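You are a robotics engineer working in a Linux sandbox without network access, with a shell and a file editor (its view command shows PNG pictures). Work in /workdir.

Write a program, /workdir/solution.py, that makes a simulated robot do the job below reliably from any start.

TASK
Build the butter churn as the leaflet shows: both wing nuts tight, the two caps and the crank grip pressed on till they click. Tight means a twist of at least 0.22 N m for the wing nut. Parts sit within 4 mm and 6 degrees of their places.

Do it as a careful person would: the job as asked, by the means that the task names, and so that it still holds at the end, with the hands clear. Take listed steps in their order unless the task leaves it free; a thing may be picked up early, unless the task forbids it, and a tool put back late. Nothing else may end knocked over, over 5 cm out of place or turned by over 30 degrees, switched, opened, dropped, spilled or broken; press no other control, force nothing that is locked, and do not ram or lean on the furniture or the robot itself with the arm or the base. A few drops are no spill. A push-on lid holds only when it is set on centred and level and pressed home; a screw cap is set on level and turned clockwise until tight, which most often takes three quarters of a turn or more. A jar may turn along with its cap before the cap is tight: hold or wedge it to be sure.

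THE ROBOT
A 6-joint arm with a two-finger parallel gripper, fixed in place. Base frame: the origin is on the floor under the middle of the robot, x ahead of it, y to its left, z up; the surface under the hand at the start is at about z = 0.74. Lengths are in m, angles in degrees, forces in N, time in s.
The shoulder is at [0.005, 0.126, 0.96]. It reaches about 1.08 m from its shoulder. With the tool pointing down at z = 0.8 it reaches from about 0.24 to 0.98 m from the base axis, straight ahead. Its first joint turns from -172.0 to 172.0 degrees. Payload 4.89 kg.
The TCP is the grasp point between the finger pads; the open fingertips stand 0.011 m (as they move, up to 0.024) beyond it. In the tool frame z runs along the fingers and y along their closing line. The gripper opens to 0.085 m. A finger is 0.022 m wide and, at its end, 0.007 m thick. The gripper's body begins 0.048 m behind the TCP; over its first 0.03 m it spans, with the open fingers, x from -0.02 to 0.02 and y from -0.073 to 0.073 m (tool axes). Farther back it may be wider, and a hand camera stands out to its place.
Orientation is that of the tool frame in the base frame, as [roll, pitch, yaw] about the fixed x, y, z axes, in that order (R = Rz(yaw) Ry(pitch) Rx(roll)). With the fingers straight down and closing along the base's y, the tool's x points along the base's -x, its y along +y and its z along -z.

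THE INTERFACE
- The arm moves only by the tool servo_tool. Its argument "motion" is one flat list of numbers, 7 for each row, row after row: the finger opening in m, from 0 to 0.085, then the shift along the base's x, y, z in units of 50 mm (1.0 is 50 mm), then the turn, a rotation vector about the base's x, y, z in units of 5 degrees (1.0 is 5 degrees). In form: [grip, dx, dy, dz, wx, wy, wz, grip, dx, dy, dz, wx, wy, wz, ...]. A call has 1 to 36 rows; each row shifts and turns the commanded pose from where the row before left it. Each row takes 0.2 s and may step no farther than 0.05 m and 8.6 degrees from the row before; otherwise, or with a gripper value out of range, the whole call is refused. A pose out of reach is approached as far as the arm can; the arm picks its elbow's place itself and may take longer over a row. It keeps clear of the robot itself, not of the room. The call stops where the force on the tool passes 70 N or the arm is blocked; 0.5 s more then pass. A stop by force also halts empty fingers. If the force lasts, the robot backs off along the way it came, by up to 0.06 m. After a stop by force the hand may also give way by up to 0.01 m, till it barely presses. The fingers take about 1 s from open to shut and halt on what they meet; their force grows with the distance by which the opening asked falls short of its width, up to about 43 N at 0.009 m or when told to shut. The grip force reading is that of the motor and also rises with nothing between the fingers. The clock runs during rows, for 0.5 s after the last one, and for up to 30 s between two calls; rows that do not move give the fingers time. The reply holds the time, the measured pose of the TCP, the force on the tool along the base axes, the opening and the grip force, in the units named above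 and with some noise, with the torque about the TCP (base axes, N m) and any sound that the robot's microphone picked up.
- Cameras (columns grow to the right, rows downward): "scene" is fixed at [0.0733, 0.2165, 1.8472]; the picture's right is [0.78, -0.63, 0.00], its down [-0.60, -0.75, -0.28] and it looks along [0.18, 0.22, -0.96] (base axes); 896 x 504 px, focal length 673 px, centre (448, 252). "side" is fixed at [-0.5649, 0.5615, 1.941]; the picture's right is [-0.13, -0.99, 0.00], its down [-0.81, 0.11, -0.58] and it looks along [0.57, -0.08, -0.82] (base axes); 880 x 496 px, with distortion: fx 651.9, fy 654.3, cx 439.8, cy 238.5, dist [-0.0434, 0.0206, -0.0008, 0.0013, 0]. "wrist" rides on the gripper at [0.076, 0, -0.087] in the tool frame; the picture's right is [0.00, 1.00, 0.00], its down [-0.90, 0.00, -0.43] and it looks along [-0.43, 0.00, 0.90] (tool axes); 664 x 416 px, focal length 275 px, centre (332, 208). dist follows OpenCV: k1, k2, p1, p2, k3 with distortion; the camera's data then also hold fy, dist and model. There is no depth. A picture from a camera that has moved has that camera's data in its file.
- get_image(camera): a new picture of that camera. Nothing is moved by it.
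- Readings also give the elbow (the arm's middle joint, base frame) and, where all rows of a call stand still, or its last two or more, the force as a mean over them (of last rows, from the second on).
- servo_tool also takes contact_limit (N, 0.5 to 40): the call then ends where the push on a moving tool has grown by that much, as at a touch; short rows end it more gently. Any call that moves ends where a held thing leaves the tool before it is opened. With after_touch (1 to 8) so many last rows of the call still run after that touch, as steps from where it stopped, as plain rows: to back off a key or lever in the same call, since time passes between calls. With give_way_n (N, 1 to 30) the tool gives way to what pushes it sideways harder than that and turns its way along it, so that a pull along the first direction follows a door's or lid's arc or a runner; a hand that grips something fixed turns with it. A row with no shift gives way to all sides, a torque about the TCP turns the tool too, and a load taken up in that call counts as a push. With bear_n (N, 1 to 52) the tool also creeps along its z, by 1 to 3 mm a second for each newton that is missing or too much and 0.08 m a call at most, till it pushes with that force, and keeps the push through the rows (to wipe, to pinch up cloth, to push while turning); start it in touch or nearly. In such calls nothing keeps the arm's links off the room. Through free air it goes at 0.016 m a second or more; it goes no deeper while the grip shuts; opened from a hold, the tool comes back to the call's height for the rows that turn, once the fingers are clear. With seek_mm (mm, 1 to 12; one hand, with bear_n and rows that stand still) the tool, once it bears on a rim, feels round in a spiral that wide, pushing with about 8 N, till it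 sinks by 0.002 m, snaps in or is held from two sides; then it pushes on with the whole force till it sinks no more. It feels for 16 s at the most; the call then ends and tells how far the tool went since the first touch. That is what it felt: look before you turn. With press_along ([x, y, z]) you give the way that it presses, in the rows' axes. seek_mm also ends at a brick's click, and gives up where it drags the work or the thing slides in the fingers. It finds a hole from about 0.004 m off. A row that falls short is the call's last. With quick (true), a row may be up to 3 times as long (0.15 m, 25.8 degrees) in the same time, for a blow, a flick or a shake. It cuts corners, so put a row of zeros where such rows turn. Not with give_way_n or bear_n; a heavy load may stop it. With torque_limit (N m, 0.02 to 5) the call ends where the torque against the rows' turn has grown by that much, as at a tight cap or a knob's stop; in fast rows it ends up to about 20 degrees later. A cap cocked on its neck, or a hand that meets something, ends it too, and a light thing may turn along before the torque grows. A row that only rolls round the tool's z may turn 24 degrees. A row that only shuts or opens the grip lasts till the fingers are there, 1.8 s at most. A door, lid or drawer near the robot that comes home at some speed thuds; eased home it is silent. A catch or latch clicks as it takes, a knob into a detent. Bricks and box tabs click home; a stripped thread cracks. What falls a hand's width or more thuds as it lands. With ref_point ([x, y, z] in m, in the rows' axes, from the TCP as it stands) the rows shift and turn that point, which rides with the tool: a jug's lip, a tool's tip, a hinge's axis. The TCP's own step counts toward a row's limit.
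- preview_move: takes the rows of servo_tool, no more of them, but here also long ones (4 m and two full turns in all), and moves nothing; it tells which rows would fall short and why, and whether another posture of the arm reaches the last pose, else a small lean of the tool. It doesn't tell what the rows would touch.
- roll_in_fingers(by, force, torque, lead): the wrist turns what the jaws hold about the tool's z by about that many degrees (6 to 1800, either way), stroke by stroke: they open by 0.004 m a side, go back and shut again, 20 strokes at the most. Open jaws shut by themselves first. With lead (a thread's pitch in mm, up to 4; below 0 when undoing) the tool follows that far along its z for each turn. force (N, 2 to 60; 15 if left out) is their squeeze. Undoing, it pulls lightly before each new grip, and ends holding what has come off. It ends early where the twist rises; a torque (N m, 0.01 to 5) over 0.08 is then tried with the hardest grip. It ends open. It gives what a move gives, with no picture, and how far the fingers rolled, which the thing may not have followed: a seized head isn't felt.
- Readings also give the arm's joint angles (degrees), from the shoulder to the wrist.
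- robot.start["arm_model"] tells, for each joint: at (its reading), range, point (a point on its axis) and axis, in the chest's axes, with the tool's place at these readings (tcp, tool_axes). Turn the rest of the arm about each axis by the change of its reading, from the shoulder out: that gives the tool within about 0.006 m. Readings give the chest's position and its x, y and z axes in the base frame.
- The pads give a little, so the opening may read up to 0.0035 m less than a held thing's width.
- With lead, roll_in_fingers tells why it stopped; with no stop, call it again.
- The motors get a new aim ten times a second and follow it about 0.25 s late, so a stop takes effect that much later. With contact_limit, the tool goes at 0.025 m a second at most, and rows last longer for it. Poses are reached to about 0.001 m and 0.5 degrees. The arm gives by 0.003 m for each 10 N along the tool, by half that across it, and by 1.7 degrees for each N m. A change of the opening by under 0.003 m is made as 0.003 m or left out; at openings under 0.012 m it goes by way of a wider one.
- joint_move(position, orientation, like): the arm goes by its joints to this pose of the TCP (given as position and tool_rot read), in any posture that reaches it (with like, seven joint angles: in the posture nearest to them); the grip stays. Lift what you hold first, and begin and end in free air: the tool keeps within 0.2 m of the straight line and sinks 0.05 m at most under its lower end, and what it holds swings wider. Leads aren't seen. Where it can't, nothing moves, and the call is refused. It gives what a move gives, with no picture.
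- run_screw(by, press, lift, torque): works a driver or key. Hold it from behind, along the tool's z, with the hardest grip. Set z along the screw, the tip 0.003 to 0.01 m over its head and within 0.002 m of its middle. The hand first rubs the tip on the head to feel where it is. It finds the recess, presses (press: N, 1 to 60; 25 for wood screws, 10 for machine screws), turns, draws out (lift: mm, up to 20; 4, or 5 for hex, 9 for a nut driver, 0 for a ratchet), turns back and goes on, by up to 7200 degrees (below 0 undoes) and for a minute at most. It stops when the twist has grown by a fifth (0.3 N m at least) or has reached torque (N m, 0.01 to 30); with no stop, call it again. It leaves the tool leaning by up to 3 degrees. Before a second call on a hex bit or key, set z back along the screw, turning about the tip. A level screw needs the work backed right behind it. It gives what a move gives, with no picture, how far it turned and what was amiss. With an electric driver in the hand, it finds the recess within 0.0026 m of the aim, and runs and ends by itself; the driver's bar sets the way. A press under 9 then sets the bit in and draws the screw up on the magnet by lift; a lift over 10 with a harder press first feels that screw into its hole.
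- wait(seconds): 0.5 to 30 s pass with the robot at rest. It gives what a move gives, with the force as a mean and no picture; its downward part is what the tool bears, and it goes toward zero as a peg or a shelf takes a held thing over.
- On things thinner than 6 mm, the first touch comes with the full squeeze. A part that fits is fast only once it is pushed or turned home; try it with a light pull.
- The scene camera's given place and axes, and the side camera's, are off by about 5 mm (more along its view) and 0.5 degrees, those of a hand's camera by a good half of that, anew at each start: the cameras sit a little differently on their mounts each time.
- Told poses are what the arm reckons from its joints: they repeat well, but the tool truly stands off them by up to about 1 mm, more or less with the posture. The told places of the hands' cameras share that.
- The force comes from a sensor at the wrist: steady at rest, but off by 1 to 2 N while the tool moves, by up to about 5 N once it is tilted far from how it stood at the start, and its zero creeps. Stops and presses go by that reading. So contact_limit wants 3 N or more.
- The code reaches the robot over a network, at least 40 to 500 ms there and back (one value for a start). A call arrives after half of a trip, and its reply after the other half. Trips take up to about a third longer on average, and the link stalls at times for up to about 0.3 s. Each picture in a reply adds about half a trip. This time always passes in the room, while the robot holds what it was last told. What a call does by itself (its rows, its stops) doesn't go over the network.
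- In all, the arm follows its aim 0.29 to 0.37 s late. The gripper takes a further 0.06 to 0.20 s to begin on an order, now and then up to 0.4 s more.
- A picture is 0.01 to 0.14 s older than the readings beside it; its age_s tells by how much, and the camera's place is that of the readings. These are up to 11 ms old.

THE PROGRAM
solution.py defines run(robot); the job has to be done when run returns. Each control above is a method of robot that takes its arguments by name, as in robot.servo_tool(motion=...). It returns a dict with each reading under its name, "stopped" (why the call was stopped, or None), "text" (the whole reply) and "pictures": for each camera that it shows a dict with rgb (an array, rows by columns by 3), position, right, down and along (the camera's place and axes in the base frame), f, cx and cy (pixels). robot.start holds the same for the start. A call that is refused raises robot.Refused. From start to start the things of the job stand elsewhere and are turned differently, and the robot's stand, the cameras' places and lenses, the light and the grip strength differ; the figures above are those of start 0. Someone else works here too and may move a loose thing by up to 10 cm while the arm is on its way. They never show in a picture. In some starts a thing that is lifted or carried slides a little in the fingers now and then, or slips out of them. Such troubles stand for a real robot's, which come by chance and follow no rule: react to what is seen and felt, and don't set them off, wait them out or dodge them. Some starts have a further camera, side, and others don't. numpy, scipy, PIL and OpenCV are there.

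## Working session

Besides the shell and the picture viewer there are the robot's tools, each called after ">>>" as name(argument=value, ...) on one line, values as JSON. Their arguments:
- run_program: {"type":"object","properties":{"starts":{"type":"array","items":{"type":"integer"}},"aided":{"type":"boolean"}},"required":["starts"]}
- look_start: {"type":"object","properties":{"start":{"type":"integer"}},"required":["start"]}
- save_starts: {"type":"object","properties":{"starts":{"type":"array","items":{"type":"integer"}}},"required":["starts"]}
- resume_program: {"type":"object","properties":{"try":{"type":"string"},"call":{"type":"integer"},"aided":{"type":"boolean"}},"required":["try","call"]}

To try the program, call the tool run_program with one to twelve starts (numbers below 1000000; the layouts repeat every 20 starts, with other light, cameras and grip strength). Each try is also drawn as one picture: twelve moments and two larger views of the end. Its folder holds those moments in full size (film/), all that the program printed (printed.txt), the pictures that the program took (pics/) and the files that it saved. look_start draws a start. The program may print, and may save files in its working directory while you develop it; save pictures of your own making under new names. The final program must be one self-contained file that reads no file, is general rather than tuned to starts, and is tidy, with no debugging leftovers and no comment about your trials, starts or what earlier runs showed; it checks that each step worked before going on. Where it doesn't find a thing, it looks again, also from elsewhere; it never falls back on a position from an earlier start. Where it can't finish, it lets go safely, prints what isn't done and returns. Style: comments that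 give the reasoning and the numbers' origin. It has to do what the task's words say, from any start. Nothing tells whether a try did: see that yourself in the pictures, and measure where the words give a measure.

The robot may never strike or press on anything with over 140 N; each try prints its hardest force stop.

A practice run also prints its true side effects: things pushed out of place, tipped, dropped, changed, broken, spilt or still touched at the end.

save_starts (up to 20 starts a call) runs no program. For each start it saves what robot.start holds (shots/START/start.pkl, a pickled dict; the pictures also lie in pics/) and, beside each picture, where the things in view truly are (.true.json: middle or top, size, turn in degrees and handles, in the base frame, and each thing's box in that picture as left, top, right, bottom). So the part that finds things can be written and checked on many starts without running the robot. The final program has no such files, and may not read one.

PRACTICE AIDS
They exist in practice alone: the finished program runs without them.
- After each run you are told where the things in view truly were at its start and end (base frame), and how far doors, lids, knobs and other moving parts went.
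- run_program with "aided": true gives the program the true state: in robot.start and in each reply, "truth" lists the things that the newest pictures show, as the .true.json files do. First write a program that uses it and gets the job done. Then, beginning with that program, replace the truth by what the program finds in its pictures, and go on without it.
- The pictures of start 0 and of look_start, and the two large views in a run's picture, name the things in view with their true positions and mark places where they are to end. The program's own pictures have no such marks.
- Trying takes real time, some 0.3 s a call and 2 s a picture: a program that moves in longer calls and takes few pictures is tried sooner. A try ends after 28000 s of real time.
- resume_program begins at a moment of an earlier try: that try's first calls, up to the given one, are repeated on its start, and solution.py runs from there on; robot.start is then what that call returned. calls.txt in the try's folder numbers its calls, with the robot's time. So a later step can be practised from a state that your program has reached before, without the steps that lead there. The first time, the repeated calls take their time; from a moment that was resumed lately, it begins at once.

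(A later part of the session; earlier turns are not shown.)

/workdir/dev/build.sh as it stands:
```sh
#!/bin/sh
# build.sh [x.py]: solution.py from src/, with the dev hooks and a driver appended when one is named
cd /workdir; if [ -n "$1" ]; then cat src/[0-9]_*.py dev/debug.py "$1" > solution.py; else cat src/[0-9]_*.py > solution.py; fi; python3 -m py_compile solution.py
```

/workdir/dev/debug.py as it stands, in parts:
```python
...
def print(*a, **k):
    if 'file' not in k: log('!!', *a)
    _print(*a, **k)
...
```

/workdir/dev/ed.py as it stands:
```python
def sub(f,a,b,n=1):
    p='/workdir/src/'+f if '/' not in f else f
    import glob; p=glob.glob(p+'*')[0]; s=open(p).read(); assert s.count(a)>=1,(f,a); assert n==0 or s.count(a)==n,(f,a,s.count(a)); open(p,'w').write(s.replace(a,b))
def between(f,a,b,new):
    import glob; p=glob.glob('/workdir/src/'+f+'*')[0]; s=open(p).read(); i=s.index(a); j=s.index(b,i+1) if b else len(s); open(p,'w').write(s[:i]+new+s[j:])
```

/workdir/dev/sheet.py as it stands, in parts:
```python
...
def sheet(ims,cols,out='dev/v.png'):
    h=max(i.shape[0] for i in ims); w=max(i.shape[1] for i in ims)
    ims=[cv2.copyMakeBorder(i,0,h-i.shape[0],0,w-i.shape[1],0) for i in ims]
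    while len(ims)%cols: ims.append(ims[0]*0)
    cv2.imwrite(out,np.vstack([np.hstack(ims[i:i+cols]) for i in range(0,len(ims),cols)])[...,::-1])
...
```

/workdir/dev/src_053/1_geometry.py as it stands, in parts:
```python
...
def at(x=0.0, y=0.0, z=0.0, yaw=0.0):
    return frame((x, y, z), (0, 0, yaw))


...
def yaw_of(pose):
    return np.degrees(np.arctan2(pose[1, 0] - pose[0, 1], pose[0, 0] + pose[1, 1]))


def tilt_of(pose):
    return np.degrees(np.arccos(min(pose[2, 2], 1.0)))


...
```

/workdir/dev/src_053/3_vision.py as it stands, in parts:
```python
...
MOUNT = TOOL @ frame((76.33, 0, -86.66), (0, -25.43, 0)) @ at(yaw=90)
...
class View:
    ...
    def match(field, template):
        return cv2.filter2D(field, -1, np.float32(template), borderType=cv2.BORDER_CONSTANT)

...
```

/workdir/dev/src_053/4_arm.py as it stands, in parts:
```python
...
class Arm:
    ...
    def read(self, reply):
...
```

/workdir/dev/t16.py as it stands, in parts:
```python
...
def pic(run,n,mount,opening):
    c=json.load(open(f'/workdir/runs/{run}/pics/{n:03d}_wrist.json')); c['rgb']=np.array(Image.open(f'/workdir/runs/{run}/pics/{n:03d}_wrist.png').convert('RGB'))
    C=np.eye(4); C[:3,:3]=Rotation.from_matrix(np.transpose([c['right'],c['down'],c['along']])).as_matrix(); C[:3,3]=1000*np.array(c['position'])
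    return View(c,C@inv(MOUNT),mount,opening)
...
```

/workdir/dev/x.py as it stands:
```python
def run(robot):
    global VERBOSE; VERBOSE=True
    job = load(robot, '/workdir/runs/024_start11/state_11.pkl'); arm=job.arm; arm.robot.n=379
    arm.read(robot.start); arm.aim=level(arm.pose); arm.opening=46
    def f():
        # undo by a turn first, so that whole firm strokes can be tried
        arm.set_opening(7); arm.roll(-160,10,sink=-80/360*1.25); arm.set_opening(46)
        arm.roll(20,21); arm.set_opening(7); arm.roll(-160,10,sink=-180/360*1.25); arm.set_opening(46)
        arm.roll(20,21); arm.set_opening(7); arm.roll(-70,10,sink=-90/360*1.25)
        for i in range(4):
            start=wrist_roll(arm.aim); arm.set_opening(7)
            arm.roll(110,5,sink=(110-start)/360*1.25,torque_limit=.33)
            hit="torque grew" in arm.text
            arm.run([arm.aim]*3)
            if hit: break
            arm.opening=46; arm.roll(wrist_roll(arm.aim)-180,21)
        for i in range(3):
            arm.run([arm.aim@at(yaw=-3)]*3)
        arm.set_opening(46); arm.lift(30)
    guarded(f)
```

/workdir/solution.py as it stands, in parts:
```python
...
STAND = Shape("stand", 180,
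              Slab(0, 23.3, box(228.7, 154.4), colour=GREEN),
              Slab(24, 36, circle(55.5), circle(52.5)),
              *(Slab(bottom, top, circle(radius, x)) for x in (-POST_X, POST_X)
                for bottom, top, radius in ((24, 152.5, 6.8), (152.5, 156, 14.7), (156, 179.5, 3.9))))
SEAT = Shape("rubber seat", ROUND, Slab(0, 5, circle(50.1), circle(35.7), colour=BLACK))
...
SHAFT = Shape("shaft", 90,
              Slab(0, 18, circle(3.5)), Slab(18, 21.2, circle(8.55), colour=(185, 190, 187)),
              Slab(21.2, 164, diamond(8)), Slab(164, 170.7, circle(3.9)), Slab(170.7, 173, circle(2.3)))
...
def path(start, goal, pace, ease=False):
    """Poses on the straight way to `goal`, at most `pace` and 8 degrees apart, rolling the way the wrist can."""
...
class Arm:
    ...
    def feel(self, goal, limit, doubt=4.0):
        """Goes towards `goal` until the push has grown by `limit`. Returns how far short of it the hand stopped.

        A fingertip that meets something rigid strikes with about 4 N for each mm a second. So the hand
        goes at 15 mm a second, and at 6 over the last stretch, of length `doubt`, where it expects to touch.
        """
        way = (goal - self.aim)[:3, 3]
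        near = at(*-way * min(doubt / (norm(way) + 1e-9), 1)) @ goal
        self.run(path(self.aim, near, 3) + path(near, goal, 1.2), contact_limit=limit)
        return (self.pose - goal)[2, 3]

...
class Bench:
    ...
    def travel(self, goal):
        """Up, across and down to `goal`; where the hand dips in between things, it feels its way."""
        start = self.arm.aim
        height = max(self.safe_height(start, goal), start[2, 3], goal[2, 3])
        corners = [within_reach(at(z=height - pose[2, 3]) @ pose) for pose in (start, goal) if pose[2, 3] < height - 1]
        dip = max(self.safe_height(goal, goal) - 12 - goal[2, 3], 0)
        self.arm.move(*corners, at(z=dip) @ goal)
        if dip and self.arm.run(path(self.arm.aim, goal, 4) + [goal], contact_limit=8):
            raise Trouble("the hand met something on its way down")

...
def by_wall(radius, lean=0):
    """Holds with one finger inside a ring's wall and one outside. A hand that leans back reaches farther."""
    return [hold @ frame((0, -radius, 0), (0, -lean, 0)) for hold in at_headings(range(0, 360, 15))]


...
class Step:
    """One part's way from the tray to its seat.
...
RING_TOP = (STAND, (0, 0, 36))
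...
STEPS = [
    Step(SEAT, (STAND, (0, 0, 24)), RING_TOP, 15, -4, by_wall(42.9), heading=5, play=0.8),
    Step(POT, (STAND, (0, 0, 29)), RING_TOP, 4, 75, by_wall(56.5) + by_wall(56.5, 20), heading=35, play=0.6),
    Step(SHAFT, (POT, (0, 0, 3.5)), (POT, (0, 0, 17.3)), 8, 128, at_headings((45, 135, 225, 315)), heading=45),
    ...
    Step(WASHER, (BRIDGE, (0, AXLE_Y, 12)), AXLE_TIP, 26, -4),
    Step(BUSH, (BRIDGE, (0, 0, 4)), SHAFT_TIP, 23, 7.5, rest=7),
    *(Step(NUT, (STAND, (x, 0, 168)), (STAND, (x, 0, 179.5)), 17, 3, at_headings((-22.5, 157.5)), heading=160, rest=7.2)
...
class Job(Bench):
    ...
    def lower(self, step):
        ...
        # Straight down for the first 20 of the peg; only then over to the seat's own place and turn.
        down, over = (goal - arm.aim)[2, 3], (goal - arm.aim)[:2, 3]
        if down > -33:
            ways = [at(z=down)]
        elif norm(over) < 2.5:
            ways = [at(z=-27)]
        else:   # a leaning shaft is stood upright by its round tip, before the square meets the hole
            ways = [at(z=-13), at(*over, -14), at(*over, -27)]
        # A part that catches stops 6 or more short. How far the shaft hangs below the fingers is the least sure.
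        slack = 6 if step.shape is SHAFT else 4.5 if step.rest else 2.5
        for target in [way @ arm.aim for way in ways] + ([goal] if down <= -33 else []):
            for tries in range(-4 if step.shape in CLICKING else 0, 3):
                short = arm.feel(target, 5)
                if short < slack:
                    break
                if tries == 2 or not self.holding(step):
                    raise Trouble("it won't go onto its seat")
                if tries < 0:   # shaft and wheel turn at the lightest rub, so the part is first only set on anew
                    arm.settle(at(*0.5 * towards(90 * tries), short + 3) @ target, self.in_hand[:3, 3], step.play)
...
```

View /workdir/dev/v.png

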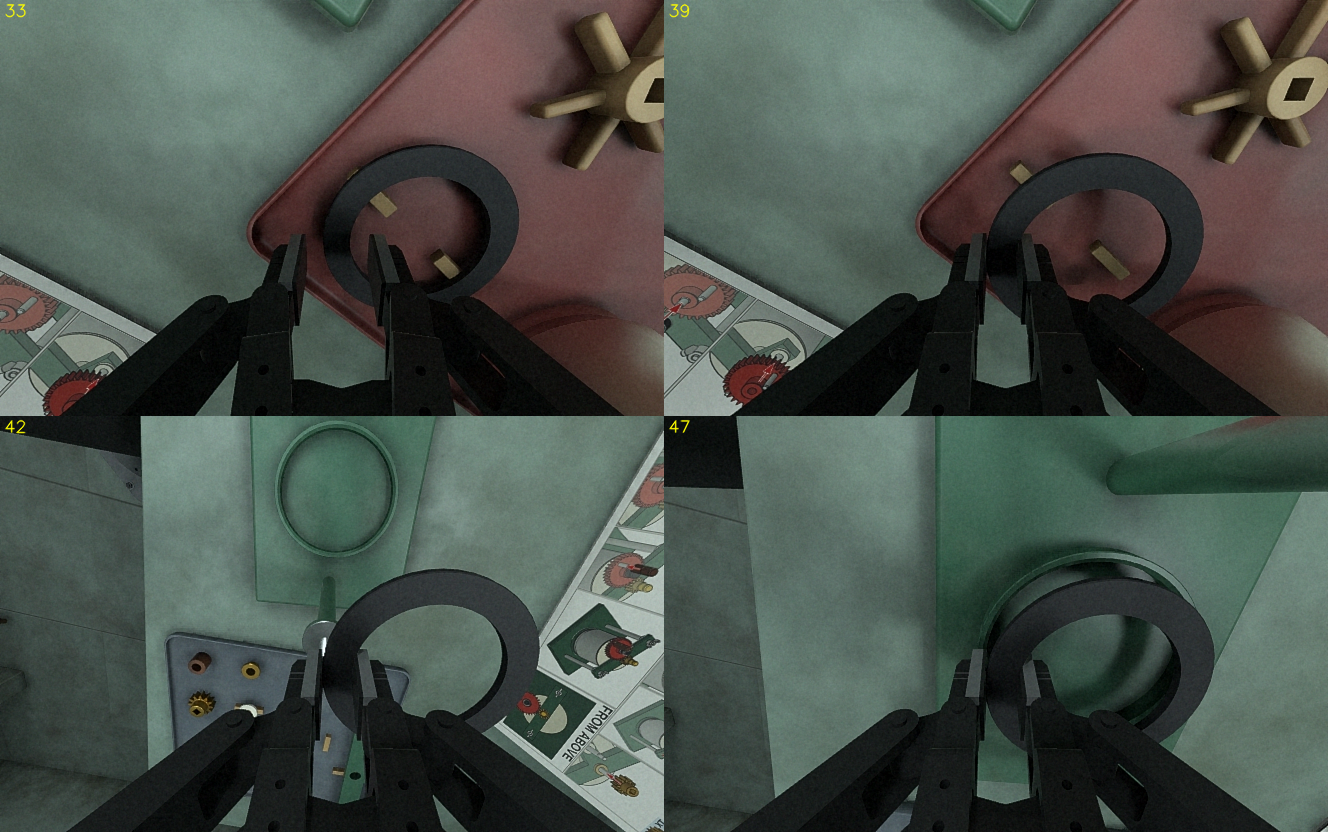

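```bash
cd /workdir; grep -h -B1 "short lower" runs/05[01]_*/log.txt | grep -v "^--" | sed -E 's/yaw.*F/F/; s/T \[.*//' | paste - - | cut -c1-190 | head -14; cd dev; ls /workdir/runs/053_start702/pics/*wrist.png | tail -16 | xargs -n1 basename | cut -c1-3 | tr '\n' ' '; python - <<'EOF'
from t16 import *
import glob
ns=[int(f.split('/')[-1][:3]) for f in sorted(glob.glob('/workdir/runs/053_start702/pics/*wrist.png'))][-13:]
for n in ns:
    v=pic('053_start702',n,MOUNT,15); st=at(550,506,740,-48); h=inv(st)@v.hand; print(n,h[:3,3],round(yaw_of(h),1),round(tilt_of(h),1))
ims=[lab(np.array(Image.open(f'/workdir/runs/053_start702/pics/{n:03d}_wrist.png').convert('RGB'))[60:380,170:490],str(n)) for n in ns[-12:]]
sheet(ims,4,'v.png')
EOF
```

```text
   #71 servo {'contact_limit': 5} [385.6 479.9 801.1] F [0.1, -0.2, 0.2] 	   short lower 0.8 [0.25 0.3 ]
   #254 servo {'contact_limit': 5} [332.8 340.2 807.8] F [0.5, 0.7, -0.4] 	   short lower 7.3 [-0.07  0.18]
   #256 servo {'contact_limit': 5} [332.4 340.1 803.5] F [-0.8, 0.6, -0.3] 	   short lower 3.0 [-0.47  0.08]
   #258 servo {'contact_limit': 5} [332.6 340.3 801.5] F [-0.7, 0.1, 1.9] 	   short lower 1.0 [-0.27  0.28]
   #71 servo {'contact_limit': 5} [227.3 439.  801.1] F [0.1, 0.5, 0.1] 	   short lower 0.2 [0.02 0.01]
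   #70 servo {'contact_limit': 5} [520.7 476.  801.2] F [0.1, 0.2, 0.3] 	   short lower 0.6 [0.  0.4]
   #69 servo {'contact_limit': 5} [232.3 458.9 800.9] F [0.1, 0.1, -0.2] 	   short lower 0.2 [-0.1  0.4]
   #59 servo {'contact_limit': 5} [251.9 379.  800.2] F [0.3, -0.2, 0.2] 	   short lower -0.4 [0.4 0.1]
   #70 servo {'contact_limit': 5} [315.6 406.9 800.7] F [-0.8, -0.1, -0.3] 	   short lower -0.0 [-0.2 -0.2]
   #61 servo {'contact_limit': 5} [431.6 455.9 801.5] F [0.1, -0.5, 0.3] 	   short lower 0.7 [ 0.4 -0.2]
   #63 servo {'contact_limit': 5} [329.3 340.4 801.4] F [1.3, -1.1, 2.3] 	   short lower 1.0 [-0.23 -0.6 ]
   #60 servo {'contact_limit': 5} [442.5 453.2 802.1] F [-0.6, -0.5, 4.4] 	   short lower 1.7 [-0.2  0.5]
   #69 servo {'contact_limit': 5} [420.8 479.4 800.4] F [-0.7, 0.7, 0.6] 	   short lower -0.0 [0.1 0.2]
   #69 servo {'contact_limit': 5} [248.  498.4 801.2] F [0.0, -0.3, -0.2] 	   short lower 0.1 [ 0.6 -0.1]
264 272 274 276 279 285 287 307 309 312 321 324 333 336 345 348 276 [247.11  14.31 143.47] 78.0 0.1
279 [230.05 -60.53  45.02] 18.1 0.2
285 [230.33 -60.78  59.4 ] 18.1 0.2
287 [  2.71  77.04 252.29] 89.6 0.2
307 [  1.85  77.99 242.64] 89.5 0.2
309 [-70.06  55.63 242.33] 137.8 0.3
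312 [-16.29  -2.39 202.2 ] 152.6 13.8
321 [-81.75  38.84 242.37] 152.9 0.1
324 [-16.24  -2.49 200.9 ] 153.0 13.9
333 [ 37.29  61.29 243.27] 47.9 0.3
336 [-14.96  -1.82 202.22] 47.8 13.8
345 [ 59.88  27.81 241.94] 17.7 0.5
348 [-15.41  -2.29 200.64] 17.6 14.0
```

View /workdir/dev/v.png

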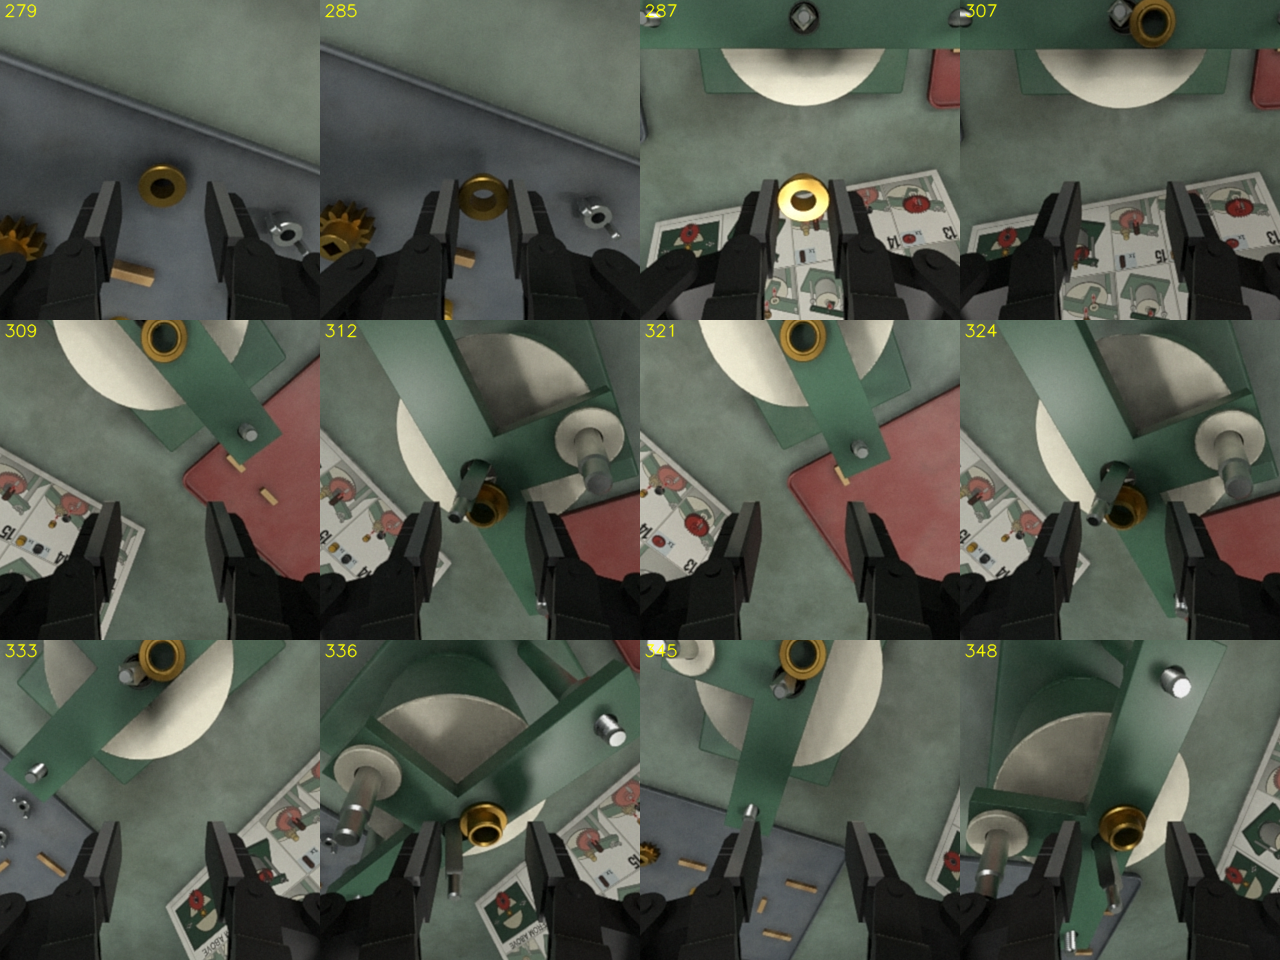

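```bash
cd /workdir; sed -n 140,171p src/2_shapes.py; cat dev/slips.py | head -30; grep -h "left the tool\|not in the fingers" runs/0[2-5]*_*/printed.txt | grep -v DROP | cut -d: -f1 | sort | uniq -c | sort -rn
```

```text
DASHER = Shape("dasher", 180,
               Slab(0, 11.5, star(6, [(11.7, 5.3), (35.5, 5.3)]), circle(8), colour=WOOD),
               Slab(0, 20, circle(12), diamond(8), colour=WOOD))
SPACER = Shape("spacer", ROUND, Slab(0, 20, circle(10.85), circle(5.8), colour=(97, 77, 64)))
LID = Shape("splash lid", ROUND,
            Slab(6, 9, circle(60), circle(8), colour=CREAM),
            Slab(0, 21.3, circle(13.4), circle(6.9)))
BRIDGE = Shape("bridge", 360,
               Slab(0, 12, np.array([[101.75, 15.85], [-101.75, 15.85], [-101.75, -15.85], [-14.9, -15.85],
                                     [-14.9, -66.4], [14.9, -66.4], [14.9, -15.85], [101.75, -15.85]]),
                    circle(8.73), circle(4.5, POST_X), circle(4.5, -POST_X), colour=GREEN),
               Slab(12, 40, circle(4.9, 0, AXLE_Y)), Slab(40, 50, circle(3.9, 0, AXLE_Y)))
WASHER = Shape("thrust washer", ROUND, Slab(0, 4, circle(13), circle(5.2), colour=CREAM))
BUSH = Shape("flanged bush", ROUND,
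             Slab(0, 8, circle(7.9), circle(5.9)), Slab(8, 12, circle(11.65), circle(5.9), colour=BRASS))
NUT = Shape("wing nut", 180,
            Slab(0, 11, circle(8.2), circle(3.9), colour=STEEL),
            Slab(4, 17.6, box(9, 3.6, 11.8)), Slab(4, 17.6, box(9, 3.6, -11.8)))
GEAR = Shape("small gear", 90,
             Slab(0, 12, star(12, [(11.7, 4.3), (14.4, 3.7), (17.2, 1.6)]), circle(7), colour=BRASS),
             Slab(12, 23.6, circle(9.7), diamond(8.13), colour=BRASS))
WHEEL = Shape("crank wheel", 360,
              Slab(0, 12, star(30, [(34.1, 4.1), (36, 4.0), (39.6, 1.9)]), circle(7), colour=RED),
              Slab(12, 23.7, circle(12.45), circle(4.95), colour=RED),
              Slab(12, 34.3, circle(3.6, 0, CRANK_Y)))
AXLE_CAP = Shape("black cap", ROUND,
                 Slab(0, 12.7, circle(10.8), colour=BLACK), Slab(12.7, 15, circle(8.9), colour=BLACK))
SHAFT_CAP = Shape("yellow cap", ROUND,
                  Slab(0, 12.7, circle(8.45), colour=YELLOW), Slab(12.7, 15, circle(6.5), colour=YELLOW))
GRIP = Shape("crank grip", ROUND,
             Slab(0, 40, circle(9.3), colour=BROWN), Slab(40, 42.3, circle(7.4), colour=BROWN))

import glob,re
for f in sorted(glob.glob('/workdir/runs/0[2-9]*/log.txt')):
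    run=f.split('/')[-2]
    if run[:3] in ('040','043','044','045','020','021'): continue
    part=None; last=''; grasp=None; L=open(f).read().split('\n')
    for i,l in enumerate(L):
        if l.startswith('#####'): part=l[6:]
        m=re.match(r'\s+\d+ (\w+) ',l)
        if m and m[1]!='or_askew': last=m[1]
        if 'short pick' in l:
            grasp=re.search(r'\[([^\]]*)\] yaw',L[i-1]); grasp=[float(x) for x in grasp[1].split()] if grasp else None
        if 'held thing left' in l and l.lstrip().startswith('#') and 'torque_limit' not in l and 'bear_n' not in l:
            p=[float(x) for x in re.search(r'\[([^\]]*)\] yaw',l)[1].split()]
            nxt=[x for x in L[i+1:i+3] if x.startswith('!!')]
            if nxt and grasp: print(run,part,'| after',last,'| from grasp: xy %.0f z %.0f'%(((p[0]-grasp[0])**2+(p[1]-grasp[1])**2)**.5,p[2]-grasp[2]),'|',nxt[0][3:].split(': ')[-1][:0],re.search(r'row \d+',l)[0], '| end:',open(f.replace('log','printed')).read().strip().split('\n')[-1][:20])
     14 The wing nut
      7 The rubber seat
      4 The bridge
      2 rubber seat first pick
      2 The flanged bush
      1 The small gear
      1 The shaft
      1 The crank wheel
      1 The crank grip
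      1 <run_path>.Trouble
```

```bash
cd /workdir; cd dev; python slips.py; cat > t39.py <<'EOF'
"""slides within the fingers: accepted check_hold changes over 2 mm"""
import glob,re,collections
for f in sorted(glob.glob('/workdir/runs/0[34]*/log.txt')):
    if f.split('/')[-2][:3] in ('040','043','044','045'): continue
    L=open(f).read().split('\n'); 
    for i,l in enumerate(L[:-1]):
        m=re.match(r'\s+\d+ check_hold (.*) v\[(\d+)\] ([\d.]+) \[(.*?)\] d \[(.*?)\]',l); n=re.match(r'\s+\d+ check_hold (.*) v\[(\d+)\] ([\d.]+) \[(.*?)\] d \[(.*?)\]',L[i+1])
        if m and n and m[2]==n[2]:
            w=n if float(n[3])>float(m[3])+.12 else m; d=[float(x) for x in w[5].split()]
            if float(w[3])>.35 and (abs(d[2])>2 or abs(d[0])>2.5): print(f.split('/')[-2],m[1],m[3],n[3],d[:5])
EOF
python t39.py | head -40
```

```text
022_start2 crank grip | after line_up | from grasp: xy 472 z 219 |  row 3 | end: Given up: the crank 
023_start12 rubber seat | after check_hold | from grasp: xy 0 z 179 |  row 6 | end: TypeError: can't mul
023_start4 rubber seat | after check_hold | from grasp: xy 0 z 174 |  row 6 | end: Given up: the arm fe
024_start1 crank grip | after line_up | from grasp: xy 456 z 215 |  row 3 | end: The churn is built.
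024_start10 crank grip | after line_up | from grasp: xy 453 z 215 |  row 3 | end: The churn is built.
024_start14 crank grip | after line_up | from grasp: xy 430 z 214 |  row 3 | end: The churn is built.
024_start3 bridge | after pick | from grasp: xy 0 z 25 |  row 7 | end: The churn is built.
024_start4 crank grip | after line_up | from grasp: xy 480 z 214 |  row 2 | end: The churn is built.
024_start5 thrust washer | after pick | from grasp: xy 0 z 1 |  row 1 | end: Given up: the finger
024_start6 crank grip | after line_up | from grasp: xy 484 z 216 |  row 3 | end: The churn is built.
024_start9 crank grip | after line_up | from grasp: xy 419 z 215 |  row 3 | end: The churn is built.
027_start11 crank grip | after line_up | from grasp: xy 429 z 216 |  row 3 | end: The churn is built.
030_start101 shaft | after check_hold | from grasp: xy 0 z 154 |  row 5 | end: The churn is built.
033_start210 rubber seat | after pick | from grasp: xy 0 z 25 |  row 7 | end: The churn is built.
033_start210 small gear | after check_hold | from grasp: xy 0 z 184 |  row 6 | end: The churn is built.
033_start223 rubber seat | after pick | from grasp: xy 0 z 24 |  row 7 | end: The churn is built.
033_start223 rubber seat | after check_hold | from grasp: xy 1 z 147 |  row 5 | end: The churn is built.
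036_start319 wing nut | after check_hold | from grasp: xy 9 z 218 |  row 10 | end: Given up: the wing n
047_start604 rubber seat | after pick | from grasp: xy 0 z 25 |  row 7 | end: The churn is built.
047_start606 wing nut | after pick | from grasp: xy 0 z 25 |  row 6 | end: The churn is built.
047_start606 crank wheel | after check_hold | from grasp: xy 0 z 176 |  row 5 | end: The churn is built.
047_start610 rubber seat | after line_up | from grasp: xy 240 z 82 |  row 23 | end: Given up: the rubber
047_start611 flanged bush | after pick | from grasp: xy 1 z 3 |  row 2 | end: The churn is built.
030_start101 shaft 0.62 0.76 [2.65, 0.0, -9.44, 0.9, -1.75]
030_start110 small gear 0.28 0.76 [0.14, -0.0, -4.9, 0.05, 0.22]
030_start15 pot 0.65 0.65 [-0.72, -0.19, -2.06, -0.2, 0.33]
030_start17 bridge 0.71 0.72 [-0.35, -0.1, -2.41, 0.09, 3.0]
031_start15 rubber seat 0.30 0.65 [-4.58, 0.38, -3.99, -5.83, 1.89]
032_start35 pot 0.28 0.60 [4.02, 0.19, -1.13, 0.14, 0.59]
032_start35 shaft 0.62 0.77 [4.67, 0.27, -0.57, 0.86, -0.79]
032_start55 pot 0.37 0.63 [3.84, 0.15, -1.17, 0.03, 0.7]
033_start205 small gear 0.38 0.74 [-0.24, 0.12, -4.4, 0.52, 0.51]
033_start205 crank wheel 0.25 0.71 [-0.2, -0.01, -5.87, 0.2, -0.38]
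033_start221 crank wheel 0.72 0.75 [-0.75, -0.07, -3.23, -0.03, -0.01]
033_start221 crank wheel 0.67 0.72 [0.18, 0.13, -3.57, 0.91, -0.04]
036_start313 bridge 0.72 0.73 [-0.45, -0.15, -2.84, 0.13, 3.75]
036_start313 small gear 0.54 0.76 [0.97, -0.03, -5.17, -0.21, -0.6]
036_start322 shaft 0.49 0.78 [-0.25, -0.05, -24.94, -0.43, 0.2]
047_start604 rubber seat 0.49 0.64 [-3.08, 0.28, -2.34, -5.87, 3.23]
049_start610 pot 0.31 0.66 [0.58, -0.16, -6.53, -0.08, -0.03]
```

```bash
cd /workdir; stat -c '%y %n' runs/053_start700/solution.py runs/053_start700/film.png runs/053_start711/film.png | cut -c12-19,36-; cd dev; python - <<'EOF'
from ed import sub
sub('6_', '''    Step(SEAT, (STAND, (0, 0, 24)), RING_TOP, 15, -4, by_wall(42.9), heading=5, play=0.8),
''', '''    Step(SEAT, (STAND, (0, 0, 24)), (STAND, (0, 0, 43)), 15, -4,   # the outer fingertip is the first to meet the ring
         by_wall(42.9), heading=5, play=0.8),
''')
sub('6_', 'SHAFT_TIP, 23, 7.5, rest=7)', 'SHAFT_TIP, 23, 3, rest=7)')
sub('6_', '''        # A part that catches stops 6 or more short. How far the shaft hangs below the fingers is the least sure.
        slack = 6 if step.shape is SHAFT else 4.5 if step.rest else 2.5
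''', '''        # A part that catches stops 6 or more short. Least sure are how far the shaft hangs below the fingers,
        # and where a fingertip touches the ring.
        slack = 6 if step.shape in (SHAFT, SEAT) else 4.5 if step.rest else 2.5
''')
sub('5_', 'path(self.arm.aim, goal, 4) + [goal]', 'path(self.arm.aim, goal, 3) + [goal]')
sub('4_', '''        A fingertip that meets something rigid strikes with about 4 N for each mm a second. So the hand
''', '''        A fingertip that meets something rigid strikes with up to 6 N for each mm a second. So the hand
''')
EOF
cd ..; dev/build.sh; awk 'length>120' solution.py; diff -r dev/src_053 src; cd dev; python dry.py 1 0 | tail -2; rm -rf src_054; cp -r ../src src_054
```

```text
09:58:40 runs/053_start700/solution.py
00:00:00 runs/053_start700/film.png
00:00:00 runs/053_start711/film.png
diff -r dev/src_053/4_arm.py src/4_arm.py
99c99
<         A fingertip that meets something rigid strikes with about 4 N for each mm a second. So the hand
---
>         A fingertip that meets something rigid strikes with up to 6 N for each mm a second. So the hand
diff -r dev/src_053/5_bench.py src/5_bench.py
126c126
<         if dip and self.arm.run(path(self.arm.aim, goal, 4) + [goal], contact_limit=8):
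---
>         if dip and self.arm.run(path(self.arm.aim, goal, 3) + [goal], contact_limit=8):
diff -r dev/src_053/6_job.py src/6_job.py
39c39,40
<     Step(SEAT, (STAND, (0, 0, 24)), RING_TOP, 15, -4, by_wall(42.9), heading=5, play=0.8),
---
>     Step(SEAT, (STAND, (0, 0, 24)), (STAND, (0, 0, 43)), 15, -4,   # the outer fingertip is the first to meet the ring
>          by_wall(42.9), heading=5, play=0.8),
49c50
<     Step(BUSH, (BRIDGE, (0, 0, 4)), SHAFT_TIP, 23, 7.5, rest=7),
---
>     Step(BUSH, (BRIDGE, (0, 0, 4)), SHAFT_TIP, 23, 3, rest=7),
345,346c346,348
<         # A part that catches stops 6 or more short. How far the shaft hangs below the fingers is the least sure.
<         slack = 6 if step.shape is SHAFT else 4.5 if step.rest else 2.5
---
>         # A part that catches stops 6 or more short. Least sure are how far the shaft hangs below the fingers,
>         # and where a fingertip touches the ring.
>         slack = 6 if step.shape in (SHAFT, SEAT) else 4.5 if step.rest else 2.5
Given up: the crank won't stay in the leaflet's position. Not built in: nothing.
401 moves 6 s
```

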